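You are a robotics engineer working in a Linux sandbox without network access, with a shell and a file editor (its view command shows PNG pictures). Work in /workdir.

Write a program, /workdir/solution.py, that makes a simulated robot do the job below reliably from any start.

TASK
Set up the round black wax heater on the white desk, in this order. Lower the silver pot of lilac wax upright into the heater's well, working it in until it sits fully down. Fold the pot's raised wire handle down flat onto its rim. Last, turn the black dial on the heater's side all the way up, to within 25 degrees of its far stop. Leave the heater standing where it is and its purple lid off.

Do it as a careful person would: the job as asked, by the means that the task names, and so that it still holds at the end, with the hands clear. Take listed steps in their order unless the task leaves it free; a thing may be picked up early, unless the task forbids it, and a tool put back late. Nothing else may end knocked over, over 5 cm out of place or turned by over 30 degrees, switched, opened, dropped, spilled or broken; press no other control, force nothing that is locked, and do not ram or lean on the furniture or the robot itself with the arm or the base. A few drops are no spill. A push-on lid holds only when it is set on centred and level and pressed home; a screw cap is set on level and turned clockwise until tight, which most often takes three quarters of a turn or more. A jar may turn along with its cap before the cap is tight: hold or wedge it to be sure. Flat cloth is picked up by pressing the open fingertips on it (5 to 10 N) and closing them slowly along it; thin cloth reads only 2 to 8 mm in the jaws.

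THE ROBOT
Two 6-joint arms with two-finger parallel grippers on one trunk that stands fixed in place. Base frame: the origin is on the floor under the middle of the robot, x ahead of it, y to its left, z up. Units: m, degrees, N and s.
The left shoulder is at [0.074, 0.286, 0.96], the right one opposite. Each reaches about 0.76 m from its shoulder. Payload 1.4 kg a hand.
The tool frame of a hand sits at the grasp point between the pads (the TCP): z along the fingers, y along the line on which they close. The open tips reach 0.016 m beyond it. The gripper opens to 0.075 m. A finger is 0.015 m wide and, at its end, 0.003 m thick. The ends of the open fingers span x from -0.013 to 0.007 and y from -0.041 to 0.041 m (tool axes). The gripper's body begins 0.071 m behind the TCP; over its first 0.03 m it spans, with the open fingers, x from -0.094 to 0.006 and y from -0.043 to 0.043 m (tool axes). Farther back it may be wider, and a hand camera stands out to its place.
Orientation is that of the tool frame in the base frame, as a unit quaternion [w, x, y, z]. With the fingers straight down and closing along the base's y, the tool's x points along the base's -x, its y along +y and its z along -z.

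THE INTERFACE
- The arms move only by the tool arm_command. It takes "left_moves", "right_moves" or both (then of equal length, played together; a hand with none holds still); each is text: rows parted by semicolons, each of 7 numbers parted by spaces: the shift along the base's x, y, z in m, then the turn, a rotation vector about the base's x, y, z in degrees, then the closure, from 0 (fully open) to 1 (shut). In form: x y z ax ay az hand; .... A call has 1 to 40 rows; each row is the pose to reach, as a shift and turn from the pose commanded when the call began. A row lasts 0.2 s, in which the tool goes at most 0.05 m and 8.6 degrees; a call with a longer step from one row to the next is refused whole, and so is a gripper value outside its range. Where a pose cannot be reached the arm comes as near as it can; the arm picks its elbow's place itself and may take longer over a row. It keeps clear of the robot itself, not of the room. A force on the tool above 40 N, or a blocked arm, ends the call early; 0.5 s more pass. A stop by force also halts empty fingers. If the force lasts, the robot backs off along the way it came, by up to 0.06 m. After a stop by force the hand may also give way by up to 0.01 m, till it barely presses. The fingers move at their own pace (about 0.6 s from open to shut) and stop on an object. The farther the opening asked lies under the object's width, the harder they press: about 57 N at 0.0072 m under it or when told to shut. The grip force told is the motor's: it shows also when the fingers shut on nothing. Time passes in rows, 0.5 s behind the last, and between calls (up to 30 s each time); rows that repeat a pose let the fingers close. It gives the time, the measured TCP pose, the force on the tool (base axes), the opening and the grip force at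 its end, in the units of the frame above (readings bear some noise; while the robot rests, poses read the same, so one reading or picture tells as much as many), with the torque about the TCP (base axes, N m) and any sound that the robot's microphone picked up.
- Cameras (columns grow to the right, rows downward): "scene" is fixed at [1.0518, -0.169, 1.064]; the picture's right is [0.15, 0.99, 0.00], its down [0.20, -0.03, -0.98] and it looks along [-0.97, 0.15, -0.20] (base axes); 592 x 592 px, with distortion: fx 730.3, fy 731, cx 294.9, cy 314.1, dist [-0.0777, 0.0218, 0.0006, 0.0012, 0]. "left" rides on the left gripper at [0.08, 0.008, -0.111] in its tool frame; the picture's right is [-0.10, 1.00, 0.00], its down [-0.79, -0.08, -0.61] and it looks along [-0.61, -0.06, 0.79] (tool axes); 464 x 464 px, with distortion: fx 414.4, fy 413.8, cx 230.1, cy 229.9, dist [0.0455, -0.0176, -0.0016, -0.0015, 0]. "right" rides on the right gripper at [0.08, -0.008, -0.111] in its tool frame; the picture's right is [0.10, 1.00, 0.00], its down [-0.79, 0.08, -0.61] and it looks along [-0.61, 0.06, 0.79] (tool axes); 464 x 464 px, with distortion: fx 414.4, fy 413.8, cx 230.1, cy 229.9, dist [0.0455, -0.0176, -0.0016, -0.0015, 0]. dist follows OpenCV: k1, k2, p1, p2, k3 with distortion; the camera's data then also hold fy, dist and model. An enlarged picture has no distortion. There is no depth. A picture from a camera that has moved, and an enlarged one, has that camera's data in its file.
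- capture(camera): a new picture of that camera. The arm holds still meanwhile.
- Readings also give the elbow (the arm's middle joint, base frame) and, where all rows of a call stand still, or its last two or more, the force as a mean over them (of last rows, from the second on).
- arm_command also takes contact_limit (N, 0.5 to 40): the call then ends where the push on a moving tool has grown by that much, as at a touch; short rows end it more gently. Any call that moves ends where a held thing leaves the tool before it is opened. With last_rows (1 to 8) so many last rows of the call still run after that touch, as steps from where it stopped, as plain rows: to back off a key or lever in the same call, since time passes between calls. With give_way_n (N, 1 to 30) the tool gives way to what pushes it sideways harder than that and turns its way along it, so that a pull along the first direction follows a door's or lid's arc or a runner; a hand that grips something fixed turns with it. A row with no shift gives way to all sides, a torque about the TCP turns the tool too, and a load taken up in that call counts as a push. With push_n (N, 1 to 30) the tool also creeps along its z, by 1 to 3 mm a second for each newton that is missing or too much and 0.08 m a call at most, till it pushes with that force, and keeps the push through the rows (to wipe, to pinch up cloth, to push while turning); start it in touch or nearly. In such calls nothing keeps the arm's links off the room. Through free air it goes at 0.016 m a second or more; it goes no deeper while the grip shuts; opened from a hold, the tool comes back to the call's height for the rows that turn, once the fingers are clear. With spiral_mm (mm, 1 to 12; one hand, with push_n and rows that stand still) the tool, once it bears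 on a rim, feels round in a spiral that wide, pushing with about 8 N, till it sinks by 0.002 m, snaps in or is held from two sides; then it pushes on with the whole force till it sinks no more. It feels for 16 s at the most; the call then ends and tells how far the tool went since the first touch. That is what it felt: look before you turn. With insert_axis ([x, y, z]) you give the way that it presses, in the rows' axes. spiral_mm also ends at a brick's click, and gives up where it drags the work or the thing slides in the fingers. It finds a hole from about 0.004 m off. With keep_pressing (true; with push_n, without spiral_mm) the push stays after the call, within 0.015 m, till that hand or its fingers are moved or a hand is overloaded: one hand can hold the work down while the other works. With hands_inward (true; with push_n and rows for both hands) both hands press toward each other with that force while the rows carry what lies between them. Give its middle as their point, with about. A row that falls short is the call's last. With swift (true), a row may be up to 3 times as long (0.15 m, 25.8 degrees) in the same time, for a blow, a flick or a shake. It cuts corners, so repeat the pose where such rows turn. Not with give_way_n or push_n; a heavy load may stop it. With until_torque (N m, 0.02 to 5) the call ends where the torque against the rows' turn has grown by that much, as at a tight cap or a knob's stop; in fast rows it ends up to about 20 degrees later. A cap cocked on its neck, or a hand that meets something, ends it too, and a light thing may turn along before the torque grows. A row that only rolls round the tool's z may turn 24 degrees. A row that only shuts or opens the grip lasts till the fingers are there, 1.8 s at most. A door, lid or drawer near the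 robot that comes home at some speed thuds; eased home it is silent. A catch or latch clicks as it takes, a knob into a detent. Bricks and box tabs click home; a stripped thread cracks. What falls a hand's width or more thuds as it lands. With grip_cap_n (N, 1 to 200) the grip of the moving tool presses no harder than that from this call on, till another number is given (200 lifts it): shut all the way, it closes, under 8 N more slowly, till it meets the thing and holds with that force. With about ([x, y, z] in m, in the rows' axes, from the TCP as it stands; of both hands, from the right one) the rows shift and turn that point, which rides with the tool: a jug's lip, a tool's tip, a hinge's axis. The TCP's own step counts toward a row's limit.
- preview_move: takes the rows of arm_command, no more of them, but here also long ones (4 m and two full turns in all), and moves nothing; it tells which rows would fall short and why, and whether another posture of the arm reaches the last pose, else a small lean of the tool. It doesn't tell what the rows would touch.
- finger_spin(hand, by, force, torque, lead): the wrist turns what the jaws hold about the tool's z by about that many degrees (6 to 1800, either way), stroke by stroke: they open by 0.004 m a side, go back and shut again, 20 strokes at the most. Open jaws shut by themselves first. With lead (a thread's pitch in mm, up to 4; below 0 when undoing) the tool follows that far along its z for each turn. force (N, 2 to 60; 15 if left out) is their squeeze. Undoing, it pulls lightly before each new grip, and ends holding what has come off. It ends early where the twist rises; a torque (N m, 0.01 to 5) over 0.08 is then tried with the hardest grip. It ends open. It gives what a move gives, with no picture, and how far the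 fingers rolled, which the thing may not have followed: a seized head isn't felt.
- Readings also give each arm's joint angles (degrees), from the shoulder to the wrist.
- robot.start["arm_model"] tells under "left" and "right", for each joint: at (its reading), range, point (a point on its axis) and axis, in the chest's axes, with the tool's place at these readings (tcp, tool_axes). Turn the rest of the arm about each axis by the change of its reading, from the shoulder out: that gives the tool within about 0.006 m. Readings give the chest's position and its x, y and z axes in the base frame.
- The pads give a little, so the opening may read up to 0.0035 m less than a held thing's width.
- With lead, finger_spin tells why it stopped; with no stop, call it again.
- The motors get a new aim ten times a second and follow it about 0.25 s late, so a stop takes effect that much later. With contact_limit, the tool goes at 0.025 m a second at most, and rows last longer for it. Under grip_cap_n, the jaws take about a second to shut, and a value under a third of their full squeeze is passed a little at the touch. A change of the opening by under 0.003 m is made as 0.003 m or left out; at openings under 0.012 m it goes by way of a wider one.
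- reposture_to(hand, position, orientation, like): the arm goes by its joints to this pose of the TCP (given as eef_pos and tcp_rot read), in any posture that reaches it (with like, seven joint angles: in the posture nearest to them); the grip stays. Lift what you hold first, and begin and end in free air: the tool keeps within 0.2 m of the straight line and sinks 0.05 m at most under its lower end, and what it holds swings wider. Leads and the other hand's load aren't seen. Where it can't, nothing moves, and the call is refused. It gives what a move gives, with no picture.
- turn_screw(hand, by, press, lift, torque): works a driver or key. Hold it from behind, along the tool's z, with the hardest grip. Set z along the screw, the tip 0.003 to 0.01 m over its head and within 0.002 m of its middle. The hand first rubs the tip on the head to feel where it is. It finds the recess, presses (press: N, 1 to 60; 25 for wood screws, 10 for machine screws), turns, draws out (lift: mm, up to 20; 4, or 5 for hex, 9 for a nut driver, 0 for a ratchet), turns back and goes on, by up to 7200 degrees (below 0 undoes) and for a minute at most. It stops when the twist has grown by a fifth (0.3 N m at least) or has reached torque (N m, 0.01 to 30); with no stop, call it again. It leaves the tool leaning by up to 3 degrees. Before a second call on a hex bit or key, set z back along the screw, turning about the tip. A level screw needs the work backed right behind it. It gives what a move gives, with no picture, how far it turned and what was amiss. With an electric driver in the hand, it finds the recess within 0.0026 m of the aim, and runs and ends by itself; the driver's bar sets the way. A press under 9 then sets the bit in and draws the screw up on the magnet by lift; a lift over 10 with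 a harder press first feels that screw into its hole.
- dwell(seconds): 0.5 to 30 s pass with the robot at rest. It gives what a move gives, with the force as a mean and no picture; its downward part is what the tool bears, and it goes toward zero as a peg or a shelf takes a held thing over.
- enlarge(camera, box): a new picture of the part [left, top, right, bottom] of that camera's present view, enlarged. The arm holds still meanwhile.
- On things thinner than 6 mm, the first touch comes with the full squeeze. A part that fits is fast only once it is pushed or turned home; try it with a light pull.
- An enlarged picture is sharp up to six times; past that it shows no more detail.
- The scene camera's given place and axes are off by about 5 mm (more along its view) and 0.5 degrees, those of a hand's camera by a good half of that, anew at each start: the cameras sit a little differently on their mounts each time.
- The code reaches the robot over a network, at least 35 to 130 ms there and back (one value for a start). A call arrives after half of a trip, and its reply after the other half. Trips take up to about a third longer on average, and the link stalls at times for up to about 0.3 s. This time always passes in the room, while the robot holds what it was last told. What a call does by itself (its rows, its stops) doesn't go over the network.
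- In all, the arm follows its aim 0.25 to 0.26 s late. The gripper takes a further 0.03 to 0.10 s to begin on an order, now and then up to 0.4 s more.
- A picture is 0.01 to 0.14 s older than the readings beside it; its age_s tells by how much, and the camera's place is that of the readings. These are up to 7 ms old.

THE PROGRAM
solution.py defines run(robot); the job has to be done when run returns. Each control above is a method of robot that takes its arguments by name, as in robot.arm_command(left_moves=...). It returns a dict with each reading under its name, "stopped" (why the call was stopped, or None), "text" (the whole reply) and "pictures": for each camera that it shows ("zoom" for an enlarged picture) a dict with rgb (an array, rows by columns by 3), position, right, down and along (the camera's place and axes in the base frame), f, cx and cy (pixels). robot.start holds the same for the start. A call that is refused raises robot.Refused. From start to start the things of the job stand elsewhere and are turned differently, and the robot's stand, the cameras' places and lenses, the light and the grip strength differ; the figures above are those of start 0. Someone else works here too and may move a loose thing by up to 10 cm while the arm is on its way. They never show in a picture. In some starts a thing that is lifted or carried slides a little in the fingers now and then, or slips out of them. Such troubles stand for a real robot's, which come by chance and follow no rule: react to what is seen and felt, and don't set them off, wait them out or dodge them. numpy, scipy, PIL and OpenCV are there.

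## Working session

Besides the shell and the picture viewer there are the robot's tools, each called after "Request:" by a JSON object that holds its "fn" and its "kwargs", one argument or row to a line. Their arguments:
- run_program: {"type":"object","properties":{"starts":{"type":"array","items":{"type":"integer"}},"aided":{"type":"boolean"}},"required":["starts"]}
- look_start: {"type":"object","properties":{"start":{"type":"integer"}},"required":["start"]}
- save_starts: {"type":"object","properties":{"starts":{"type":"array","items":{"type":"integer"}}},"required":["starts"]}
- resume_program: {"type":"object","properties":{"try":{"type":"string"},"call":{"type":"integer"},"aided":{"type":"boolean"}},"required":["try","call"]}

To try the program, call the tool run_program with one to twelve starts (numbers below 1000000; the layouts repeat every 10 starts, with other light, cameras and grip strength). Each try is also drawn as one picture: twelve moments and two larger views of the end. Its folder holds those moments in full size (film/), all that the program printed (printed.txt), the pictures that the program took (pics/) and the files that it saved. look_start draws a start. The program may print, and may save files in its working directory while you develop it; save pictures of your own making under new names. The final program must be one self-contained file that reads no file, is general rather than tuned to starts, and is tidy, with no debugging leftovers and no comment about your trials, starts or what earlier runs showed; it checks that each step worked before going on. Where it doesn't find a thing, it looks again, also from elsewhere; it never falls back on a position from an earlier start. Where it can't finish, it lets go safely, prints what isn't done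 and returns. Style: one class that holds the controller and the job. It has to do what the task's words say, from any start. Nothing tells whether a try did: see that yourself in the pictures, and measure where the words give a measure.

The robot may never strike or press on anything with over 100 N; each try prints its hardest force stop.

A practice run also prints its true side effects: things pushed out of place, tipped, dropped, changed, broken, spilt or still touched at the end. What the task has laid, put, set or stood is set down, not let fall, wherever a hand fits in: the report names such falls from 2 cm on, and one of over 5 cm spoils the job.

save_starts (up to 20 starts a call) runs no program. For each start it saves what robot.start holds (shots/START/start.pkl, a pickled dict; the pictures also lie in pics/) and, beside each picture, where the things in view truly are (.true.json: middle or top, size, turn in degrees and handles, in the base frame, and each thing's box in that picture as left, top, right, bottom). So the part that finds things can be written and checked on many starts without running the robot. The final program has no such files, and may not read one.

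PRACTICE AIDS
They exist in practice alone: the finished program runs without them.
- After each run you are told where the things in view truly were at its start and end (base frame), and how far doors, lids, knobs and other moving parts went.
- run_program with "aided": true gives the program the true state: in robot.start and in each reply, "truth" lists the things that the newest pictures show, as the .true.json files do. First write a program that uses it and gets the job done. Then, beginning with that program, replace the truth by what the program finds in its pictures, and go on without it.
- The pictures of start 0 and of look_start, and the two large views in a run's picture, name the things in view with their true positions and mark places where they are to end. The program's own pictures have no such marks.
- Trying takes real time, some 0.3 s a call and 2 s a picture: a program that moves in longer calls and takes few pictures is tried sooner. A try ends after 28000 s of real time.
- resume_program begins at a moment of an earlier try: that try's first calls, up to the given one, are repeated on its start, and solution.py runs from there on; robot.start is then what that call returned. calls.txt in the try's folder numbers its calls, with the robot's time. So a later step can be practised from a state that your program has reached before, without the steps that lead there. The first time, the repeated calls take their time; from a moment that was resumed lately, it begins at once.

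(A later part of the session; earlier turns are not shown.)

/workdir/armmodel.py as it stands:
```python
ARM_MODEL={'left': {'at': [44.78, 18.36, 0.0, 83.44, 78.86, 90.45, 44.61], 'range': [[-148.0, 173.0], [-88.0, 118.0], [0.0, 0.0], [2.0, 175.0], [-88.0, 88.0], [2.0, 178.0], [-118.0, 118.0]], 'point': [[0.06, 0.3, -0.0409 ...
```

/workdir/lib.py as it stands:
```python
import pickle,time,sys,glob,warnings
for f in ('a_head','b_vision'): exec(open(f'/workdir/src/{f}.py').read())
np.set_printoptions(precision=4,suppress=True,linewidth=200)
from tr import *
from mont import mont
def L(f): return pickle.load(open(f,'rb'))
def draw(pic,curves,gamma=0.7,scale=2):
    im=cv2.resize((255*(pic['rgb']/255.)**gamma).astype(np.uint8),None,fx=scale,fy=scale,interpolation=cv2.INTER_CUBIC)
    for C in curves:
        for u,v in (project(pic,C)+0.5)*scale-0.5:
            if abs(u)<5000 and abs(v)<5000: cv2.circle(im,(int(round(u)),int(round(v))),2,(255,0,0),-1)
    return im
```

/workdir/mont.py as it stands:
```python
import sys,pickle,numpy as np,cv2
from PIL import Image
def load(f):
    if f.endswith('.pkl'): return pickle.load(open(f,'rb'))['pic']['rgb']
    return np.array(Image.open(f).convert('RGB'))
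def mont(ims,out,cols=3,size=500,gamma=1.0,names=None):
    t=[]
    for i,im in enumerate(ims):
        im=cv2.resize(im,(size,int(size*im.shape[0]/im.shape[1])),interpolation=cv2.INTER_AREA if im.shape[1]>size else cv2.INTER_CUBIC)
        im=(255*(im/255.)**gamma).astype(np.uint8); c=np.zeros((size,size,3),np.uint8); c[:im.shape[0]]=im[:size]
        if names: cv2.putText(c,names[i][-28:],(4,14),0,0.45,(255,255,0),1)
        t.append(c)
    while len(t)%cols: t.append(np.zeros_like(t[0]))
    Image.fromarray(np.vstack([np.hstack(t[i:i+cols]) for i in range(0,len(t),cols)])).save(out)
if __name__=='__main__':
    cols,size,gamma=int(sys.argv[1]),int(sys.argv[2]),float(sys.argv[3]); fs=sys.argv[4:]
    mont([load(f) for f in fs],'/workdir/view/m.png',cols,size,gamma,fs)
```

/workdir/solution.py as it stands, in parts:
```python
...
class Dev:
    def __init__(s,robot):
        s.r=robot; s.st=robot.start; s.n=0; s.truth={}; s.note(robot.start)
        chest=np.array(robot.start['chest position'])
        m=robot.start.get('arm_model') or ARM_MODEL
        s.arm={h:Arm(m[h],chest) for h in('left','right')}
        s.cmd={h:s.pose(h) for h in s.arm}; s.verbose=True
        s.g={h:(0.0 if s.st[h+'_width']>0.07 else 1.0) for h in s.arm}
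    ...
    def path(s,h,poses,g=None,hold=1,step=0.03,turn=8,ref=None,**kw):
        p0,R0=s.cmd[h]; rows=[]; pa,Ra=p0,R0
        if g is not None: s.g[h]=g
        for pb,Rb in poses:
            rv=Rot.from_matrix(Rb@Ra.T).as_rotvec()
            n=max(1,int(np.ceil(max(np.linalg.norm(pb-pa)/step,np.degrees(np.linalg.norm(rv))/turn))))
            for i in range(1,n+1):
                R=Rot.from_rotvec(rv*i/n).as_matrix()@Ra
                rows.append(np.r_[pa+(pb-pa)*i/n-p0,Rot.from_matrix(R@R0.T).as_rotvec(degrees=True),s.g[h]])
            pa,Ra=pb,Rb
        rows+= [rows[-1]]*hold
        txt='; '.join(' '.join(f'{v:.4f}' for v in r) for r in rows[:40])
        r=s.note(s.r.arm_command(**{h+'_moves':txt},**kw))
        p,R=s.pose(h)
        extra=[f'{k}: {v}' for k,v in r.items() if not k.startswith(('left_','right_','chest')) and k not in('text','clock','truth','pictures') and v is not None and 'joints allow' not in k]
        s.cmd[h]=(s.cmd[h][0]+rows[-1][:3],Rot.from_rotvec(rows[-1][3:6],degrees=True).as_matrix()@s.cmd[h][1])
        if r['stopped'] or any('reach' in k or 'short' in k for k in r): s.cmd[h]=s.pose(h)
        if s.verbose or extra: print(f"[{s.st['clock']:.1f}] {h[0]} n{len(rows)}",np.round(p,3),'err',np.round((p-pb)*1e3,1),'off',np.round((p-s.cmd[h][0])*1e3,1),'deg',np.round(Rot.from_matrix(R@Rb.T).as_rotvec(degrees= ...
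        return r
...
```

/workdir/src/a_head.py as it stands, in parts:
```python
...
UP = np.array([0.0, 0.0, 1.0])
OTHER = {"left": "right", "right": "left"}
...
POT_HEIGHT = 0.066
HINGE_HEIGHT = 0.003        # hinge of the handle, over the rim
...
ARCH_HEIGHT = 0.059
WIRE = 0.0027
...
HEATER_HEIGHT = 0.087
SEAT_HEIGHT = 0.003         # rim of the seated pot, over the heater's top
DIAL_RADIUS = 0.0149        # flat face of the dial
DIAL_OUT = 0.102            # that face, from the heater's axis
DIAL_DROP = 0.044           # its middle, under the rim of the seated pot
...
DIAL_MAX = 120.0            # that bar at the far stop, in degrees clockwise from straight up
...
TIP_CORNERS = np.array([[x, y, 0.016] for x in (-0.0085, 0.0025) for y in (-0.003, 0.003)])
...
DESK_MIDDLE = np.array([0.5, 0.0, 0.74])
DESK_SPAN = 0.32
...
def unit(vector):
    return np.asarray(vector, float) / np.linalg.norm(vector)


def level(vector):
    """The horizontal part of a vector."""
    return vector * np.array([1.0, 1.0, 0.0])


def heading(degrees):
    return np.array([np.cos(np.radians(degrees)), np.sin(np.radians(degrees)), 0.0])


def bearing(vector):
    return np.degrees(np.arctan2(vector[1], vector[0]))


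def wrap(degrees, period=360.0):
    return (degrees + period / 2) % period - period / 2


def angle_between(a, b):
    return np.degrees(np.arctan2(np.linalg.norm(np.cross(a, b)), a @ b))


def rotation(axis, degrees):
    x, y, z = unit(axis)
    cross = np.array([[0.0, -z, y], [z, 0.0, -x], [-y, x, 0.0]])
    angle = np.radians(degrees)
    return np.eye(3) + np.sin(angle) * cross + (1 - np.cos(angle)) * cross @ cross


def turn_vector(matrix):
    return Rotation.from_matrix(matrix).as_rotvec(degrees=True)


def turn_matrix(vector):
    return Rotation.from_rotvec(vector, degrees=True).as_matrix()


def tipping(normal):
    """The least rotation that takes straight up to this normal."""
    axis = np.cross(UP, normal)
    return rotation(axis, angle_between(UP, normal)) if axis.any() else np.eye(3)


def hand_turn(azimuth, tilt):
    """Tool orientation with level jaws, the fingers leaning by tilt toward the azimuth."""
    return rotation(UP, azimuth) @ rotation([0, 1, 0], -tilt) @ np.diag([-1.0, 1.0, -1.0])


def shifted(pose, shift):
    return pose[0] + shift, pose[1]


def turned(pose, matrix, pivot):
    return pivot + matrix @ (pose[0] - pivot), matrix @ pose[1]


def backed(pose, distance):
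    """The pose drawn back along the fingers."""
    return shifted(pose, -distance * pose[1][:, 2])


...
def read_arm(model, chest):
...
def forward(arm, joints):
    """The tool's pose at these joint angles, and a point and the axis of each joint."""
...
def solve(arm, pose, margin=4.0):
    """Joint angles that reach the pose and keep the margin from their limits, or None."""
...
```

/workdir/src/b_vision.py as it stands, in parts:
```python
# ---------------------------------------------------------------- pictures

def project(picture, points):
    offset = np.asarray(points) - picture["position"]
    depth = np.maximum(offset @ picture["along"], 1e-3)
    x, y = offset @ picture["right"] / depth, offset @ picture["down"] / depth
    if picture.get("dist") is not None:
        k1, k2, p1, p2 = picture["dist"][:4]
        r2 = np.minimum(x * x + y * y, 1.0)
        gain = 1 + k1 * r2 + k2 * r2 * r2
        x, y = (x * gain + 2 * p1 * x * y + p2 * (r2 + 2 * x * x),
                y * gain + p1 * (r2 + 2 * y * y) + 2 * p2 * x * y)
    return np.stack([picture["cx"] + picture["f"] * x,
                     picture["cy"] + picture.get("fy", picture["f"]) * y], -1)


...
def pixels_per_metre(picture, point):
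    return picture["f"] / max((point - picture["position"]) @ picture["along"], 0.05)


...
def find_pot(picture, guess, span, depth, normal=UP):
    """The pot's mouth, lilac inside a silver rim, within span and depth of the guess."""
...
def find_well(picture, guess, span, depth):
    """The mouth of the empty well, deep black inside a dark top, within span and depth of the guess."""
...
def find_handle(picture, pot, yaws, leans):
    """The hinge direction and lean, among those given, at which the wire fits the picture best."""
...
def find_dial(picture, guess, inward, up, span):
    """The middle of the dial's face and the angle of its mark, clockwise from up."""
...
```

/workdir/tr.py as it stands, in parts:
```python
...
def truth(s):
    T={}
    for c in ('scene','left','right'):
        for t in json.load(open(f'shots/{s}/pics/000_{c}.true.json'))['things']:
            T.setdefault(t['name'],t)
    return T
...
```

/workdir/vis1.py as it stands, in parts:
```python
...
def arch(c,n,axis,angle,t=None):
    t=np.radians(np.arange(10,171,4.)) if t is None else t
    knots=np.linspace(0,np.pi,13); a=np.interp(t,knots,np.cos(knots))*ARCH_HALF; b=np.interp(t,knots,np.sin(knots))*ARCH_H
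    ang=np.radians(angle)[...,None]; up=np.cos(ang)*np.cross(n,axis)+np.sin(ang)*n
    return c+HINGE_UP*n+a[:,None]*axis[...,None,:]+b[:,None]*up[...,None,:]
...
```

```bash
cd /workdir && cat > src/c_job.py <<'EOF'
# ---------------------------------------------------------------- the job

class WaxHeaterJob:
    """Controls both arms and does the three steps.

    The arms are soft and their readings are some millimetres and degrees off, so whatever
    a hand is to touch is measured by that hand's own camera just before.
    """

    def __init__(self, robot):
        self.robot = robot
        self.readings = dict(robot.start)
        chest = np.array(robot.start["chest position"])
        self.arms = {hand: read_arm(robot.start["arm_model"][hand], chest) for hand in OTHER}
        self.first_pictures = robot.start["pictures"]
        self.first_poses = {hand: self.pose(hand) for hand in OTHER}
        self.closure = {hand: 0.0 for hand in OTHER}
        self.well = None        # middle of the well's mouth
        self.wells = {}         # the well as each watching camera sees it
        self.worker = None      # the hand that handles the pot
        self.picked_at = None   # where that hand took the pot, as long as it holds it

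    def run(self):
        steps = [("lowering the pot into the well", self.seat_pot),
                 ("folding the handle", self.fold_handle),
                 ("turning the dial up", self.turn_dial)]
        try:
            while steps:
                steps[0][1]()
                steps.pop(0)
            print("Done: the pot is seated, its handle is flat and the dial is turned up.")
        except (RuntimeError, self.robot.Refused) as trouble:
            print(f"Not done: {', '.join(name for name, _ in steps)} ({trouble}).")
        self.withdraw()

    # ------------------------------------------------------------ controller

    def call(self, control, **arguments):
        reply = getattr(self.robot, control)(**arguments)
        self.readings.update(reply)
        return reply

    def pose(self, hand):
        w, x, y, z = self.readings[f"{hand}_tcp_rot"]
        return np.array(self.readings[f"{hand}_eef_pos"], float), Rotation.from_quat([x, y, z, w]).as_matrix()

    def opening(self, hand):
        return self.readings[f"{hand}_width"]

    def radial(self, hand, point):
        """The bearing of a point from the arm's base."""
        return bearing(point - self.arms[hand].points[0])

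    def reaches(self, hand, *poses):
        return all(solve(self.arms[hand], pose) is not None for pose in poses)

    def play(self, hand, rows, **options):
        """Sends rows of shift and turn vector; tells whether they ran to their end."""
        text = "; ".join(" ".join(f"{value:.4f}" for value in (*row, self.closure[hand])) for row in rows)
        return not self.call("arm_command", **{f"{hand}_moves": text}, **options)["stopped"]

    def move(self, hand, *poses, step=0.035, turn=8.0, **options):
        """Goes straight from pose to pose, easing in and out; tells whether nothing stopped it.

        The rows start from the measured pose, so the sag of the arm stays made up for.
        """
        knots = [self.pose(hand), *poses]
        legs = [turn_vector(b[1] @ a[1].T) for a, b in zip(knots, knots[1:])]
        marks = np.cumsum([0] + [max(np.linalg.norm(b[0] - a[0]) / step, np.linalg.norm(leg) / turn, 1e-3)
                                 for a, b, leg in zip(knots, knots[1:], legs)])
        times = np.linspace(0, 1, int(np.ceil(1.5 * marks[-1])) + 1)
        path = []
        for share in np.interp(times ** 2 * (3 - 2 * times) * marks[-1], marks, range(len(marks))):
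            index = min(int(share), len(legs) - 1)
            (start, axes), end, part = knots[index], knots[index + 1][0], share - index
            path.append((start + part * (end - start), turn_matrix(part * legs[index]) @ axes))
        path.append(path[-1])
        for first in range(0, len(path) - 1, 40):
            origin, axes = path[first]
            rows = [np.r_[place - origin, turn_vector(turn @ axes.T)] for place, turn in path[first + 1:first + 41]]
            if not self.play(hand, rows, **options):
                return False
        return True

    def settle(self, hand, pose, within=0.002):
        """Takes out what the joints' friction has left of the way to a pose in free air."""
        for _ in range(3):
            if np.linalg.norm(self.pose(hand)[0] - pose[0]) < within or not self.move(hand, pose):
                break

    def swing(self, hand, pose):
        """Goes to a pose in free air by the joints, over a raised pose if the way would dip."""
        arm = self.arms[hand]
        start, goal = np.array(self.readings[f"{hand}_joint angles"])[arm.live], solve(arm, pose)
        if goal is None:
            raise RuntimeError(f"the {hand} arm can't reach where it has to go")
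        count = int(np.abs(goal - start).max() / 8) + 1
        path = [forward(arm, joints)[0] for joints in np.linspace(start, goal, count + 1)[1:]]
        if not self.move(hand, *path) and not self.move(hand, pose):
            raise RuntimeError(f"the {hand} arm was stopped on its way")

    def grip(self, hand, closure, **options):
        self.closure[hand] = closure
        self.play(hand, np.zeros((3, 6)), **options)

    def park(self, hand):
        azimuth = 20.0 if hand == "left" else -20.0
        place = level(self.arms[hand].points[0]) + 0.25 * heading(azimuth) + (DESK_MIDDLE[2] + 0.26) * UP
        self.swing(hand, (place, hand_turn(azimuth, 0)))

    def withdraw(self):
        """Sets down whatever is still held, lets go and takes both hands clear."""
        try:
            if self.picked_at is not None:
                self.put_back()
            for hand in OTHER:
                self.grip(hand, 0.0)
                if self.pose(hand)[0][2] < DESK_MIDDLE[2] + 0.18:
                    self.move(hand, backed(self.pose(hand), 0.08))
                self.park(hand)
        except (RuntimeError, self.robot.Refused) as trouble:
            print(f"The hands may not be clear ({trouble}).")

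    # ------------------------------------------------------------ cameras

    def camera(self, name, pose=None):
        """A camera's data as it stands now, or as it would with its hand at a pose."""
        data = dict(self.first_pictures[name])
        if name in OTHER:
            (first_place, first_turn), (place, turn) = self.first_poses[name], pose or self.pose(name)
            change = turn @ first_turn.T
            data["position"] = place + change @ (data["position"] - first_place)
            data.update({axis: change @ data[axis] for axis in ("right", "down", "along")})
        return data

    def picture(self, name):
        return self.call("capture", camera=name)["pictures"][name]

    def close_up(self, name, point, size):
        """An enlarged picture that is about size metres wide around the point."""
        data = self.camera(name)
        whole = data["rgb"].shape[0]
        half = np.clip(size * pixels_per_metre(data, point) / 2, whole / 12, whole / 2)
        u, v = np.clip(project(data, point), half, whole - half)
        box = [int(u - half), int(v - half), int(u + half), int(v + half)]
        return self.call("enlarge", camera=name, box=box)["pictures"]["zoom"]

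    def look_pose(self, hand, point, azimuth, tilt, distance, above):
        """The pose from which the hand's camera sees the point so many degrees above the picture's middle."""
        turn = hand_turn(azimuth, tilt)
        data = self.camera(hand, (np.zeros(3), turn))
        ray = unit(data["along"] - np.tan(np.radians(above)) * data["down"])
        return point - distance * ray - data["position"], turn

    def look_at(self, hand, point, azimuth, tilts, distance, above):
        """Aims the hand's camera at the point, from as near to the azimuth as the arm can."""
        toward_base = wrap(self.radial(hand, point) - azimuth)
        for share in (0.0, 0.25, 0.5, 0.75, 1.0):
            for tilt in tilts:
                pose = self.look_pose(hand, point, azimuth + share * toward_base, tilt, distance, above)
                if self.reaches(hand, pose):
                    self.swing(hand, pose)
                    return True
        return False

    def survey(self, examine, height):
        """Examines the desk with each camera, then with the hands' cameras from other places."""
        middle = DESK_MIDDLE + height * UP
        for name in ("scene", "right", "left"):
            found = examine(name, middle)
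            if found:
                return found
        for hand, side in (("right", -1), ("left", 1)):
            self.park(OTHER[hand])
            for shift in ([0.1, 0.1 * side, 0], [-0.08, 0, 0], [0.15, 0.25 * side, 0]):
                point = middle + shift
                if self.look_at(hand, point, self.radial(hand, point), (10, 0, 20), 0.42, 5):
                    found = examine(hand, point)
                    if found:
                        return found
        return None

    def see_well(self, name, guess, span=0.05):
        return find_well(self.close_up(name, guess, 0.14 + 1.2 * span), guess, span, 0.025)

    def see_pot(self, name, guess, span, depth=0.025, normal=UP):
        """The pot near the guess, with the close-up that shows it."""
        picture = self.close_up(name, guess + 0.015 * UP, 0.15 + 1.2 * span)
        pot = find_pot(picture, guess, span, depth, normal)
        if pot:
            pot.picture = picture
        return pot

    def locate_well(self):
        def examine(name, middle):
            rough = find_well(self.picture(name), middle, DESK_SPAN, 0.03)
            well = rough and self.see_well(name, rough.centre)
            return well if well and well.cover > 0.7 else None

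        well = self.survey(examine, HEATER_HEIGHT)
        if not well:
            raise RuntimeError("the heater's empty well wasn't found")
        self.well = well.centre

    def locate_pot(self):
        """The pot with its handle, wherever it stands."""
        def examine(name, middle):
            rough = find_pot(self.picture(name), middle, DESK_SPAN, 0.025)
            pot = rough and self.see_pot(name, rough.centre, 0.08)
            if pot:
                pot.handle = find_handle(pot.picture, pot, np.arange(0, 180, 1.5), np.arange(-30, 31, 1.5))
            return pot if pot and pot.cover > 0.55 else None

        pot = self.survey(examine, POT_HEIGHT + 0.01)
        if not pot:
            raise RuntimeError("the pot wasn't found standing upright")
        return pot

    # ------------------------------------------------------------ step 1: the pot

    def seat_pot(self):
        self.locate_well()
        for _ in range(5):
            if self.take_pot() and self.insert_pot():
                return
            if self.picked_at is not None:
                self.put_back()
            if self.is_seated(self.sight_pot(SEAT_HEIGHT * UP)):
                return
        raise RuntimeError("the pot didn't get into the well")

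    def carry_path(self, hand, grasp, rise):
        """The poses that lift the pot, raise it beside the heater and bring it over the well."""
        away = level(grasp[0] - self.well)
        over = level(self.well) + (grasp[0][2] + rise) * UP
        beside = over + unit(away) * min(np.linalg.norm(away), 0.21)
        facing = bearing(grasp[1][:, 2])
        return [shifted(grasp, min(rise, 0.035) * UP),
                *[(place, rotation(UP, self.radial(hand, place) - facing) @ grasp[1]) for place in (beside, over)]]

    def plan_grasp(self, pot, rise):
        """The hand and pose that take the top of the handle with the pads flat on its arch.

        Where no arm reaches that, the jaws are set askew and turn the pot into line as they shut.
        """
        top = pot.centre + (HINGE_HEIGHT + ARCH_HEIGHT) * pot.normal
        choices = []
        for hand in OTHER:
            radial = self.radial(hand, top)
            for askew in range(-40, 41, 10):
                off_radial = wrap(pot.handle.yaw + askew - radial, 180)
                choices += [(tilt + 1.5 * abs(askew) + 0.2 * abs(off_radial) - 15 * (hand == self.worker),
                             hand, radial + off_radial, tilt) for tilt in range(25, 71, 5)]
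        for _, hand, azimuth, tilt in sorted(choices):
            turn = tipping(pot.normal) @ hand_turn(azimuth, tilt)
            grasp = top + turn @ [0.003, 0.0, 0.003], turn
            lens = self.camera(hand, grasp)["position"] - self.well
            if np.linalg.norm(level(lens)) < 0.13 and lens[2] < 0.035:
                continue
            stretched = shifted(grasp, 0.012 * heading(self.radial(hand, top)))
            loaded = [shifted(pose, 0.025 * UP) for pose in self.carry_path(hand, grasp, rise)]
            if self.reaches(hand, stretched, backed(grasp, 0.05), *loaded):
                return hand, grasp
        raise RuntimeError("neither arm reaches the pot's handle")

    def watch_well(self, hand):
        """Posts a hand where its camera overlooks the well, out of the other arm's way."""
        azimuth = self.radial(hand, self.well) + (25 if hand == "right" else -25)
        self.look_at(hand, self.well, azimuth, (18, 12, 6, 0), 0.39, 8)

    def take_pot(self):
        """Grips the handle and brings the pot over the well; tells whether it got there."""
        pot = self.locate_pot()
        rise = self.well[2] + 0.035 - (pot.centre[2] - POT_HEIGHT)
        hand, grasp = self.plan_grasp(pot, rise)
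        watcher = None
        for _ in range(5):
            self.worker = hand
            if watcher != OTHER[hand]:
                watcher = OTHER[hand]
                self.watch_well(watcher)
            tilt = min(35, angle_between(grasp[1][:, 2], -UP))
            self.look_at(hand, pot.centre, bearing(grasp[1][:, 2]), (tilt, tilt - 10, tilt - 20), 0.25, 12)
            expected, pot = pot.centre, self.see_pot(hand, pot.centre, 0.13)
            if not pot:
                return False
            pot.handle = find_handle(pot.picture, pot, np.arange(0, 180, 1.5), np.arange(-30, 31, 1.5))
            hand, grasp = self.plan_grasp(pot, rise)
            if hand == self.worker and np.linalg.norm(pot.centre - expected) < 0.04:
                break
        else:
            return False

        if not self.move(hand, backed(grasp, 0.05), grasp, step=0.025):
            self.release()
            return False
        self.settle(hand, grasp)
        self.grip(hand, 1.0, grip_cap_n=200)
        if not self.holds_wire():
            self.release()
            return False
        self.picked_at = grasp = self.pose(hand)
        self.wells = {name: well for name in ("scene", watcher) if (well := self.see_well(name, self.well))}
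        if not self.wells:
            self.locate_well()
            return False
        for pose in self.carry_path(hand, grasp, rise):
            self.move(hand, pose, step=0.02, turn=6)
            if self.holds_wire():
                self.settle(hand, pose, 0.008)
            if not self.holds_wire():
                self.release()
                return False
        return True

    def holds_wire(self):
        return 0.0006 < self.opening(self.worker) < 0.008

    def release(self):
        self.grip(self.worker, 0.0)
        self.picked_at = None
        self.move(self.worker, shifted(backed(self.pose(self.worker), 0.05), 0.03 * UP))

    def put_back(self):
        """Sets the held pot down where it was taken."""
        hand, place = self.worker, self.picked_at
        high = max(self.pose(hand)[0][2], self.well[2] + POT_HEIGHT + ARCH_HEIGHT + 0.035)
        if self.pose(hand)[0][2] > place[0][2] + 0.01:
            path = self.carry_path(hand, place, high - place[0][2])
            self.move(hand, shifted(self.pose(hand), (high - self.pose(hand)[0][2]) * UP), *path[1::-1], step=0.02)
            self.move(hand, shifted(place, -0.02 * UP), step=0.008)
        self.release()

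    def sight_pot(self, expected, span=0.02):
        """The pot's mouth as seen from the well's, each camera counting most across its view."""
        weights, offsets, normals = [], [], []
        for name, well in self.wells.items():
            frame = np.eye(3) if name == "scene" else tipping(well.normal)
            pot = self.see_pot(name, well.centre + frame @ expected, span, max(span, 0.02), frame[:, 2])
            if pot:
                ray = frame.T @ unit(pot.centre - pot.eye)
                weights.append(pot.cover ** 4 * (np.eye(3) - 0.9 * np.outer(ray, ray)))
                offsets.append(frame.T @ (pot.centre - well.centre))
                normals.append(pot.cover ** 4 * tipping(well.normal).T @ pot.normal)
        if not weights:
            return None
        offset = np.linalg.solve(sum(weights), sum(weight @ offset for weight, offset in zip(weights, offsets)))
        normal = unit(sum(normals))
        return SimpleNamespace(mouth=offset, foot=offset - POT_HEIGHT * normal, normal=normal,
                               tilt=angle_between(normal, UP))

    @staticmethod
    def is_seated(pot):
        return bool(pot) and pot.mouth[2] < SEAT_HEIGHT + 0.0025 and pot.tilt < 2.5 and np.linalg.norm(level(pot.mouth)) < 0.008

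    def nudge(self, pot, shift, span=0.015):
        """Shifts the held pot and sights it again."""
        self.move(self.worker, shifted(self.pose(self.worker), shift), step=0.008)
        return self.sight_pot(pot.mouth + shift, span) if self.holds_wire() else None

    def centre_pot(self, pot):
        """Brings the hanging pot upright, with its foot just over the middle of the well."""
        hand, tipped = self.worker, 0.0
        for _ in range(8):
            miss = np.linalg.norm(level(pot.foot))
            place, turn = self.pose(hand)
            lean = turn_vector(tipping(pot.normal)) @ turn[:, 1]
            upright = abs(lean) < 1.5 or abs(tipped + lean) > 10
            if miss < 0.0015 and upright and 0.003 < pot.foot[2] < 0.018:
                break
            if not upright and pot.foot[2] > 0.008:
                tipped += lean
                self.move(hand, turned((place, turn), rotation(turn[:, 1], -lean), place - (POT_HEIGHT + ARCH_HEIGHT) * UP))
            pot = self.nudge(pot, (0.011 if miss < 0.008 else 0.022) * UP - pot.foot)
            if not pot:
                break
        return pot

    def lower_pot(self, pot):
        """Lowers the centred pot until it is fully down, or until it catches on the well's edge."""
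        hanging = pot.tilt
        for _ in range(5):
            if pot.foot[2] < -0.012:
                break
            pot = self.nudge(pot, -level(pot.foot) - 0.014 * UP)
            if not pot or pot.tilt > hanging + 4:
                return pot
        for rock in (0.0, 0.004, 0.006, 0.006):
            if rock:
                here = self.pose(self.worker)
                self.move(self.worker, *[shifted(here, rock * heading(a)) for a in range(0, 721, 60)], here, step=0.006)
            pot.mouth, way = SEAT_HEIGHT * UP, SEAT_HEIGHT * UP - pot.mouth
            self.move(self.worker, shifted(self.pose(self.worker), way - 0.015 * UP), step=0.008)
            pot = self.sight_pot(pot.mouth, 0.03)
            if not pot or self.is_seated(pot) or pot.tilt > 8:
                break
        return pot

    def insert_pot(self):
        """Works the held pot into the well and lets go; tells whether it sits fully down."""
        pot = self.sight_pot((POT_HEIGHT + 0.03) * UP, 0.04)
        for _ in range(3):
            pot = pot and self.centre_pot(pot)
            pot = pot and self.lower_pot(pot)
            if not pot:
                break
            if self.is_seated(pot):
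                self.release()
                return self.is_seated(self.sight_pot(pot.mouth))
            pot = self.nudge(pot, (0.03 - pot.foot[2]) * UP, 0.04)
        if not self.holds_wire():
            self.release()
        return False

    # ------------------------------------------------------------ step 2: the handle

    def see_handle(self, hand, azimuth):
        """The seated pot and its handle, seen along the hinge by the hand's own camera."""
        self.closure[hand] = 0.0
        for aside, distance in ((0, 0.27), (20, 0.3), (-20, 0.3)):
            self.look_at(hand, self.well, azimuth + aside, (15, 8, 22), distance, 12)
            pot = self.see_pot(hand, self.well, 0.035)
            if pot:
                pot.handle = find_handle(pot.picture, pot, azimuth + np.arange(-90, 90, 1.5), np.arange(-93, 94, 1.5))
                if pot.handle.score > 0.3:
                    return pot
        raise RuntimeError("the handle of the seated pot wasn't seen")

    def push_handle(self, hand, pot, side, lean):
        """Sweeps the handle over to this lean on one side with the flank of the shut fingers."""
        ahead = side * np.cross(pot.normal, pot.handle.hinge)
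        slant, flank = unit(ahead + pot.normal), unit(ahead - pot.normal)

        def touching(angle, turn):
            wire = pot.centre + HINGE_HEIGHT * pot.normal + ARCH_HEIGHT * (
                np.sin(np.radians(angle)) * ahead + np.cos(np.radians(angle)) * pot.normal)
            corners = TIP_CORNERS @ turn.T
            edge = corners[np.argsort(corners @ flank)[2:]].mean(0)
            return wire - np.interp(angle, [0, 90], [0.013, 0.006]) * slant - WIRE / 2 * flank - edge, turn

        for tilt in (15, 25, 5, 35):
            turn = (rotation(np.cross(pot.normal, ahead), 25) @ tipping(pot.normal)
                    @ hand_turn(self.radial(hand, pot.centre), tilt))
            start = side * pot.handle.lean
            sweep = [touching(angle, turn) for angle in np.linspace(start, lean, 10)]
            behind = shifted(sweep[0], -0.012 * flank)
            above = shifted(behind, 0.03 * pot.normal)
            if self.reaches(hand, above, sweep[0], sweep[-1]):
                break
        else:
            raise RuntimeError("the arm doesn't reach the handle")
        self.closure[hand] = 1.0
        self.move(hand, above)
        self.settle(hand, above, 0.004)
        self.move(hand, behind, step=0.015)
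        self.settle(hand, behind)
        if lean >= 90:
            sweep.append(shifted(sweep[-1], -0.008 * pot.normal))
        self.move(hand, *sweep, step=0.008)
        self.move(hand, shifted(self.pose(hand), 0.03 * (pot.normal - 0.3 * ahead)),
                  shifted(self.pose(hand), (0.1 - (self.pose(hand)[0] - pot.centre)[2]) * UP), step=0.02)

    def fold_handle(self):
        """Nothing shows which way the handle folds: the other way it stops after some ten degrees."""
        hand = self.worker
        self.park(OTHER[hand])
        azimuth = self.radial(hand, self.well)
        side, trial = 1, 24
        for _ in range(10):
            pot = self.see_handle(hand, azimuth)
            lean = pot.handle.lean
            if abs(lean) > 86:
                return
            if abs(lean) > 15:
                self.push_handle(hand, pot, np.sign(lean), 90)
            else:
                self.push_handle(hand, pot, side, trial)
                side, trial = -side, trial + 3
        raise RuntimeError("the handle doesn't lie flat")

    # ------------------------------------------------------------ step 3: the dial

    def search_dial(self):
        """Looks round the heater; gives the hand that saw the dial, the dial and the way into it."""
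        for hand, aside in (("right", 50), ("right", 0), ("left", -50), ("left", 0), ("right", 75), ("left", -75)):
            self.park(OTHER[hand])
            self.closure[hand] = 0.0
            self.look_at(hand, self.well, self.radial(hand, self.well) + aside, (28, 22, 16), 0.35, 0)
            pot = self.see_pot(hand, self.well, 0.035)
            if not pot:
                continue
            middle, facing = pot.centre - DIAL_DROP * pot.normal, bearing(pot.centre - pot.eye)
            picture, dials = self.close_up(hand, middle - 0.08 * heading(facing), 0.17), []
            for azimuth in facing + np.arange(-45, 46, 15):
                inward = tipping(pot.normal) @ heading(azimuth)
                guess = middle - DIAL_OUT * inward
                dial = find_dial(picture, guess, inward, pot.normal, 0.035)
                if dial and np.linalg.norm(dial.centre - guess) < 0.03:
                    dials.append((dial, guess, inward))
            if dials:
                dial, guess, inward = max(dials, key=lambda found: found[0].score)
                ray = unit(dial.centre - pot.eye)
                dial.centre = dial.centre + ray * ((guess - dial.centre) @ inward) / (ray @ inward)
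                return hand, dial, unit(level(middle - dial.centre))
        raise RuntimeError("the dial wasn't found")

    def see_dial(self, hand, dial, inward):
        found = find_dial(self.close_up(hand, dial.centre, 0.09), dial.centre, inward, UP, 0.045)
        return found if found and np.linalg.norm(found.centre - dial.centre) < 0.035 else None

    def turn_dial(self):
        """Pinches the dial's sides from above and rolls the hand about its axis, stroke by stroke."""
        hand, dial, inward = self.search_dial()
        turn = hand_turn(bearing(inward), 35)

        def pinching(roll, clear=0.0):
            place = dial.centre + (0.011 - clear) * inward - 0.006 * UP - turn @ [-0.0085, 0.0, 0.016]
            return turned((place, turn), rotation(inward, roll), dial.centre)

        rolls = [roll for roll in range(-45, 46, 5) if self.reaches(hand, pinching(roll), pinching(roll, 0.03))]
        if len(rolls) < 4:
            raise RuntimeError("the arm doesn't reach the dial")
        first, last = rolls[0], min(rolls[-1], rolls[0] + 55)
        self.closure[hand] = 0.25
        self.swing(hand, shifted(pinching(first, 0.045), 0.04 * UP))
        idle = 0
        for _ in range(20):
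            before = dial.angle
            for clear in (0.03, 0.012, 0.045):
                self.move(hand, pinching(first, clear))
                seen = self.see_dial(hand, dial, inward)
                dial = seen or dial
                if seen and clear < 0.02:
                    break
            idle = idle + 1 if dial.angle < before + 5 else 0
            if dial.angle > DIAL_MAX - 6 or idle > 3:
                break
            self.move(hand, pinching(first), step=0.01)
            self.settle(hand, pinching(first))
            self.grip(hand, 1.0, grip_cap_n=15)
            if self.opening(hand) > 1.6 * DIAL_RADIUS:
                here, stroke = self.pose(hand), min(last - first, DIAL_MAX - dial.angle)
                pivot = dial.centre + here[0] - pinching(first)[0]
                self.move(hand, *[turned(here, rotation(inward, roll), pivot) for roll in np.linspace(0, stroke, 9)[1:]], turn=5)
            self.grip(hand, 0.25)
            self.move(hand, shifted(self.pose(hand), -0.02 * inward))
        self.move(hand, shifted(pinching(first, 0.045), 0.04 * UP))
        if dial.angle < DIAL_MAX - 15:
            raise RuntimeError("the dial didn't turn all the way")


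def run(robot):
    WaxHeaterJob(robot).run()
EOF
cat > src/d_dev.py <<'EOF'


import pickle, time, warnings
warnings.simplefilter('ignore')
np.set_printoptions(precision=3, suppress=True, linewidth=220)
LOG = open('log.txt', 'w')
def log(*a):
    print(*a, file=LOG, flush=True)
def mm(v): return np.round(np.asarray(v) * 1e3, 1)
class Dev(WaxHeaterJob):
    def __init__(s, robot):
        s.truth = {}; s.n = 0; s.calls = 0
        if 'arm_model' not in robot.start or len(robot.start.get('pictures') or {}) < 3:
            robot.start['arm_model'] = ARM_MODEL
            pics = {}
            for c in ('scene', 'left', 'right'):
                r = robot.capture(camera=c); pics[c] = r['pictures'][c]; robot.start.update({k: v for k, v in r.items() if k != 'pictures'})
            robot.start['pictures'] = pics
        super().__init__(robot); s.note(robot.start)
    def note(s, r):
        for t in r.get('truth') or []:
            if isinstance(t, dict): s.truth[t['name']] = t
    def tr(s):
        T = s.truth
        try:
            w = np.array(T['wax heater']['centre']); p = np.array(T['wax pot']['centre'])
            return f"T pot-well {mm(p - w - [0, 0, 0.014])} tilt {T['wax pot']['tilt']} yaw {T['wax pot']['yaw']} h {T['pot handle']['now']} heater {w[:2]} dial {T.get('heater dial', {}).get('now')}"
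        except KeyError: return ''
    def call(s, control, **a):
        r = super().call(control, **a); s.note(r); s.calls += 1
        extra = [f'{k}: {str(v)[:110]}' for k, v in r.items() if not k.startswith(('left_', 'right_', 'chest')) and k not in ('text', 'clock', 'truth', 'pictures') and v is not None and 'joints allow' not in k]
        if extra: log(f'   !! #{s.calls}', *extra)
        if control in ('capture', 'enlarge'):
            s.n += 1; pic = list(r['pictures'].values())[0]
            import inspect
            names = [f.function for f in inspect.stack()[1:7]]
            s.last = f"{s.n:03d}_{a['camera'][0]}_" + next((n for n in names if n.startswith(('see_', 'search'))), 'pic') + '_' + next((n for n in names if n in ('sight_pot', 'see_handle', 'take_pot', 'search_dial', 'turn_dial', 'examine')), '')
            pickle.dump({'pic': pic, 'st': {k: v for k, v in s.readings.items() if k not in ('pictures', 'text', 'truth', 'arm_model')}, 'truth': dict(s.truth), 'box': a.get('box')}, open(s.last + '.pkl', 'wb'))
        return r
    def move(s, hand, *poses, **k):
        import inspect
        who = [f.function for f in inspect.stack()[1:3]]
        ok = super().move(hand, *poses, **k); p, R = s.pose(hand)
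        log(f"#{s.calls} t{s.readings['clock']:.0f} {hand[0]} {who[0]}<{who[1]}", p, 'err', mm(p - poses[-1][0]), np.round(turn_vector(R @ poses[-1][1].T), 0), 'F', s.readings[hand + '_force'], 'w', s.opening(hand))
        return ok
    def grip(s, hand, c, **k):
        p = s.pose(hand)[0]; super().grip(hand, c, **k)
        log(f"#{s.calls} t{s.readings['clock']:.0f} {hand[0]} GRIP {c} w", s.opening(hand), s.readings[hand + '_grip_force'], 'moved', mm(s.pose(hand)[0] - p))
    def see_well(s, name, guess, *a):
        w = super().see_well(name, guess, *a); T = s.truth.get('wax heater')
        log('  WELL', s.last, w and (f'{w.cover:.2f}', mm(w.centre - (np.array(T['centre']) + [0, 0, 0.044] if T else 0)), np.round(np.degrees(w.normal[:2]), 1)))
        return w
    def see_pot(s, name, guess, *a):
        w = super().see_pot(name, guess, *a); T = s.truth.get('wax pot')
        log('  POT ', s.last, w and (f'{w.cover:.2f}', mm(w.centre - (np.array(T['centre']) + [0, 0, 0.033] if T else 0)), np.round(np.degrees(w.normal[:2]), 1)), 'guess off', w and mm(w.centre - guess))
        return w
    def sight_pot(s, *a):
        p = super().sight_pot(*a)
        log(' SIGHT', p and f'mid {mm((p.mouth + p.foot) / 2 + [0, 0, 0.030])} foot {mm(p.foot)} tilt {np.round(np.degrees(p.normal[:2]), 1)}', s.tr())
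        return p
    def plan_grasp(s, pot, rise):
        hand, g = super().plan_grasp(pot, rise); h = pot.handle
        log(' PLAN', hand, 'az %.0f tilt %.0f' % (bearing(g[1][:, 2]), angle_between(g[1][:, 2], -UP)), 'handle yaw %.0f lean %.0f score %.2f' % (h.yaw, h.lean, h.score), s.tr())
        return hand, g
    def see_handle(s, *a):
        p = super().see_handle(*a); h = p.handle
        log(' HANDLE yaw %.0f lean %.1f score %.2f' % (h.yaw, h.lean, h.score), s.tr())
        return p
    def search_dial(s):
        hand, d, inward = super().search_dial()
        log(' DIAL0', hand, d.centre, 'angle %.0f score %.2f az %.1f' % (d.angle, d.score, bearing(inward)), s.tr())
        return hand, d, inward
    def see_dial(s, hand, dial, inward):
        d = super().see_dial(hand, dial, inward)
        log('  DIAL', s.last, d and (mm(d.centre - dial.centre), 'angle %.0f score %.2f' % (d.angle + 120, d.score)), s.tr())
        return d
def run(robot):
    Dev(robot).run()
EOF
cat > mk.sh <<'EOF'
# mk.sh [final | extra.py]
cd /workdir
if [ "$1" = final ]; then cat src/a_head.py src/b_vision.py src/c_job.py > solution.py
else cat src/a_head.py src/b_vision.py src/c_job.py armmodel.py src/d_dev.py $1 > solution.py; fi
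python3 -m py_compile solution.py
EOF
sh mk.sh
cat > t8.py <<'EOF'
from lib import *
exec(open('src/c_job.py').read())
class R:
    Refused=KeyError
for s in range(10):
    r=R(); r.start=start(s); j=WaxHeaterJob(r); T=truth(s)
    j.well=np.array(T['wax heater']['centre'])+[0,0,0.044]
    pot=SimpleNamespace(centre=np.array(T['wax pot']['centre'])+[0,0,0.033],normal=UP,handle=SimpleNamespace(yaw=T['wax pot']['yaw']))
    t=time.time(); hand,g=j.plan_grasp(pot,0.122)
    print(s,hand,'az %.0f tilt %.0f askew %.0f'%(bearing(g[1][:,2]),angle_between(g[1][:,2],-UP),wrap(bearing(g[1][:,2])-pot.handle.yaw,180)),'%.1fs'%(time.time()-t))
    def sw(h,pose):
        arm=j.arms[h]; q0=np.array(j.readings[h+'_joint angles'])[arm.live]; q=solve(arm,pose)
        zs=[forward(arm,x)[0][0][2] for x in np.linspace(q0,q,20)]
        print('    ',h,np.round(pose[0],3),'az %.0f tilt %.0f'%(bearing(-pose[1][:,0]),angle_between(pose[1][:,2],-UP)),np.round(q),'minz %.3f'%min(zs))
        a=np.zeros(7); a[arm.live]=q; j.readings[h+'_joint angles']=a
    j.swing=sw
    if s in(0,4,8):
        j.watch_well(OTHER[hand]); tilt=min(35,angle_between(g[1][:,2],-UP)); j.look_at(hand,pot.centre,bearing(g[1][:,2]),(tilt,tilt-10,tilt-20),0.25,12)
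        j.park(OTHER[hand]); j.look_at(hand,j.well,j.radial(hand,j.well),(15,8,22),0.27,12)
        j.park('left'); j.look_at('right',j.well,j.radial('right',j.well)+50,(28,22,16),0.35,0); j.park('right')
EOF
python3 t8.py
```

```text
0 right az -35 tilt 25 askew 0 0.0s
     left [0.316 0.201 1.008] az -64 tilt 18 [ 20.  -4. 102.  70.  78. -43.] minz 0.979
     right [ 0.432 -0.075  0.897] az -35 tilt 25 [ 35.  33.  81.  57. 113.  68.] minz 0.897
     left [0.295 0.386 1.   ] az 20 tilt 0 [-20.   5.  95.  80.  90.  -0.] minz 1.000
     right [ 0.337 -0.015  0.945] az 46 tilt 15 [46. 24. 83. 58. 90. -0.] minz 0.897
     left [0.295 0.386 1.   ] az 20 tilt 0 [-20.   5.  95.  80.  90.  -0.] minz 1.000
     right [ 0.416 -0.155  0.91 ] az 96 tilt 28 [ 16.  23.  93.  59.  62. -79.] minz 0.910
     right [ 0.295 -0.386  1.   ] az -20 tilt 0 [-20.   5.  95.  80.  90.   0.] minz 0.910
1 right az 9 tilt 25 askew 0 0.0s
2 right az 37 tilt 40 askew 0 0.0s
3 right az 49 tilt 25 askew 0 0.0s
4 left az -42 tilt 55 askew 0 0.2s
     right [ 0.352 -0.068  1.008] az 77 tilt 18 [ 38.  17.  78.  71.  79. -38.] minz 1.007
     left [0.602 0.054 0.883] az -42 tilt 35 [ 22.  59.  43.  45.  79. -16.] minz 0.883
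     right [ 0.295 -0.386  1.   ] az -20 tilt 0 [-20.   5.  95.  80.  90.   0.] minz 1.000
     left [0.325 0.145 0.945] az -31 tilt 15 [ 30.   4. 108.  53.  90.  -1.] minz 0.883
     left [0.295 0.386 1.   ] az 20 tilt 0 [-20.   5.  95.  80.  90.  -0.] minz 0.945
     right [ 0.434 -0.081  0.91 ] az 102 tilt 28 [ 25.  33.  78.  62.  63. -75.] minz 0.910
     right [ 0.295 -0.386  1.   ] az -20 tilt 0 [-20.   5.  95.  80.  90.   0.] minz 0.910
5 left az -67 tilt 50 askew 0 0.1s
6 left az -22 tilt 65 askew 0 0.3s
7 right az 25 tilt 40 askew 0 0.0s
8 right az 66 tilt 55 askew -30 1.0s
     left [0.352 0.165 1.008] az -65 tilt 18 [ 24.   6.  91.  69.  78. -40.] minz 0.980
     right [ 0.607 -0.225  0.883] az 53 tilt 35 [  3.  52.  54.  50.  64. -44.] minz 0.883
     left [0.295 0.386 1.   ] az 20 tilt 0 [-20.   5.  95.  80.  90.   0.] minz 1.000
     right [ 0.367 -0.046  0.945] az 40 tilt 15 [40. 24. 83. 58. 90. -1.] minz 0.883
     left [0.295 0.386 1.   ] az 20 tilt 0 [-20.   5.  95.  80.  90.   0.] minz 1.000
     right [ 0.431 -0.194  0.911] az 90 tilt 28 [ 10.  23.  93.  59.  62. -79.] minz 0.911
     right [ 0.295 -0.386  1.   ] az -20 tilt 0 [-20.   5.  95.  80.  90.   0.] minz 0.911
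9 right az 31 tilt 35 askew 0 0.0s
```

```bash
cd /workdir && python3 - <<'EOF'
s=open('src/c_job.py').read()
s=s.replace("""            tilt = min(35, angle_between(grasp[1][:, 2], -UP))
            self.look_at(hand, pot.centre, bearing(grasp[1][:, 2]), (tilt, tilt - 10, tilt - 20), 0.25, 12)
""","""            self.look_at(hand, pot.centre, bearing(grasp[1][:, 2]), (30, 22, 14), 0.28, 14)
""")
s=s.replace('"""Goes to a pose in free air by the joints, over a raised pose if the way would dip."""','"""Goes to a pose in free air by the joints, which keeps them within their limits."""')
open('src/c_job.py','w').write(s)
EOF
sh mk.sh
```

```text
(no output)
```

Request:
{"fn": "run_program", "kwargs": {
  "starts": [1,8],
  "aided": true
}}

```text
start 1: the program ran to its end; ended at 177 s after 133 calls; force stops 0; side effects: none; picture: runs/007_start1/film.png
truly, at the start (base frame, m): wax pot middle [0.558, -0.177, 0.773], turned -171.0 degrees; wax heater well top [0.417, 0.001, 0.764], turned -45.0 degrees; pot handle middle [0.558, -0.177, 0.846], turned to 90.0 degrees (shut 0.0, open 100.0); heater dial middle [0.455, -0.085, 0.786], turned to 0.0 degrees (shut 0.0, open 240.0); wax heater middle [0.417, 0.001, 0.783], turned -45.0 degrees; wax heater lid middle [0.255, 0.212, 0.76], turned -45.0 degrees; wax heater cord middle [0.487, 0.052, 0.747]; wax heater plug middle [0.533, 0.113, 0.76], turned -27.0 degrees; screw middle [0.299, 0.377, 0.742], turned -38.0 degrees; round mouse mat middle [0.564, 0.178, 0.741], turned -45.0 degrees; mouse middle [0.554, 0.235, 0.761], turned -37.0 degrees; mouse cord middle [0.541, 0.279, 0.752]; silver striped mouse middle [0.614, 0.185, 0.761], turned -31.0 degrees; screw middle [0.331,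 0.411, 0.742], turned -35.0 degrees; screw middle [0.348, 0.411, 0.742], turned -25.0 degrees
truly, at the end (base frame, m): wax pot middle [0.42, 0.001, 0.797], turned -138.0 degrees; wax heater well top [0.417, 0.001, 0.764], turned -45.0 degrees; pot handle middle [0.444, -0.026, 0.833], turned to 0.4 degrees (shut 0.0, open 100.0); heater dial middle [0.455, -0.085, 0.786], turned to 0.0 degrees (shut 0.0, open 240.0); screw middle [0.299, 0.377, 0.742], turned -38.0 degrees; screw middle [0.331, 0.411, 0.742], turned -35.0 degrees; screw middle [0.348, 0.411, 0.742], turned -25.0 degrees; wax heater lid middle [0.255, 0.212, 0.76], turned -45.0 degrees; mouse cord middle [0.541, 0.279, 0.752]; scooter handlebar middle [0.45, -0.642, 0.791], turned to 0.1 degrees (shut 0.0, open -66.0); mouse middle [0.554, 0.235, 0.761], turned -37.0 degrees; narrow paint brush middle [0.631, 0.327, 0.773], turned -48.0 degrees; mouse plug middle [0.625, 0.414, 0.744], turned 140.0 degrees; round mouse mat middle [0.564, 0.178, 0.741], turned -45.0 degrees; wax heater plug middle [0.533, 0.113, 0.76], turned -27.0 degrees; old modem middle [0.652, 0.327, 0.754], turned -48.0 degrees
truly, parts that move: pot handle turns from 0 (shut) to 100 (open) degrees: 90 at the start, 0.4 to 100 on the way, 0.4 at the end; heater dial turns from 0 (shut) to 240 (open) degrees: 0 at the start, 0 to 0 on the way, 0 at the end; ctrl key slides from 0 (shut) to 3 (open) mm: -0 at the start, -0 to -0 on the way, -0 at the end; fn key slides from 0 (shut) to 3 (open) mm: -0 at the start, -0 to -0 on the way, -0 at the end; alt key slides from 0 (shut) to 3 (open) mm: -0 at the start, -0 to -0 on the way, -0 at the end; z key slides from 0 (shut) to 3 (open) mm: -0 at the start, -0 to -0 on the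 way, -0 at the end; scooter handlebar turns from 0 (shut) to -66 (open) degrees: 0.1 at the start, 0.1 to 0.1 on the way, 0.1 at the end
Not done: folding the handle, turning the dial up (the handle doesn't lie flat).

start 8: the program ran to its end; ended at 192 s after 136 calls; force stops 0; side effects: none; picture: runs/007_start8/film.png
truly, at the start (base frame, m): wax pot middle [0.657, -0.153, 0.773], turned 96.0 degrees; wax heater well top [0.417, 0.001, 0.764], turned -45.0 degrees; pot handle middle [0.657, -0.153, 0.846], turned to 90.0 degrees (shut 0.0, open 100.0); heater dial middle [0.455, -0.085, 0.786], turned to 0.0 degrees (shut 0.0, open 240.0); wax heater lid middle [0.255, 0.212, 0.76], turned -45.0 degrees; wax heater middle [0.417, 0.001, 0.783], turned -45.0 degrees; wax heater cord middle [0.487, 0.052, 0.747]; wax heater plug middle [0.533, 0.113, 0.76], turned -27.0 degrees; mouse middle [0.554, 0.235, 0.761], turned -37.0 degrees; round mouse mat middle [0.564, 0.178, 0.741], turned -45.0 degrees; mouse cord middle [0.541, 0.279, 0.752]; silver striped mouse middle [0.614, 0.185, 0.761], turned -31.0 degrees
truly, at the end (base frame, m): wax pot middle [0.417, 0.005, 0.797], turned 45.0 degrees; wax heater well top [0.417, 0.003, 0.764], turned -46.0 degrees; pot handle middle [0.392, 0.031, 0.834], turned to 1.5 degrees (shut 0.0, open 100.0); heater dial middle [0.453, -0.084, 0.786], turned to 0.0 degrees (shut 0.0, open 240.0); wax heater lid middle [0.255, 0.212, 0.76], turned -45.0 degrees; fuse box cover middle [0.438, 0.668, 0.815], turned -47.0 degrees; mouse cord middle [0.541, 0.279, 0.752]; scooter handlebar middle [0.45, -0.642, 0.791], turned to 0.1 degrees (shut 0.0, open -66.0); letter middle [0.417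, 0.683, 0.829], its own corners [[0.237, 0.655, 0.828], [0.383, 0.504, 0.829], [0.597, 0.711, 0.829], [0.451, 0.862, 0.828]], 100% lying open; mouse middle [0.554, 0.235, 0.761], turned -37.0 degrees; empty fuse box middle [0.438, 0.668, 0.771], turned -47.0 degrees; round mouse mat middle [0.564, 0.178, 0.741], turned -45.0 degrees; wax heater plug middle [0.534, 0.113, 0.76], turned -27.0 degrees; silver striped mouse middle [0.614, 0.185, 0.761], turned -31.0 degrees
truly, parts that move: pot handle turns from 0 (shut) to 100 (open) degrees: 90 at the start, 1.5 to 100 on the way, 1.5 at the end; heater dial turns from 0 (shut) to 240 (open) degrees: 0 at the start, 0 to 0 on the way, 0 at the end; fn key slides from 0 (shut) to 3 (open) mm: -0 at the start, -0 to -0 on the way, -0 at the end; ctrl key slides from 0 (shut) to 3 (open) mm: -0 at the start, -0 to -0 on the way, -0 at the end; alt key slides from 0 (shut) to 3 (open) mm: -0 at the start, -0 to -0 on the way, -0 at the end; space key slides from 0 (shut) to 3 (open) mm: -0 at the start, -0 to -0 on the way, -0 at the end; z key slides from 0 (shut) to 3 (open) mm: -0 at the start, -0 to -0 on the way, -0 at the end; shift key slides from 0 (shut) to 3 (open) mm: -0 at the start, -0 to -0 on the way, -0 at the end
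Not done: folding the handle, turning the dial up (the handle doesn't lie flat).
```

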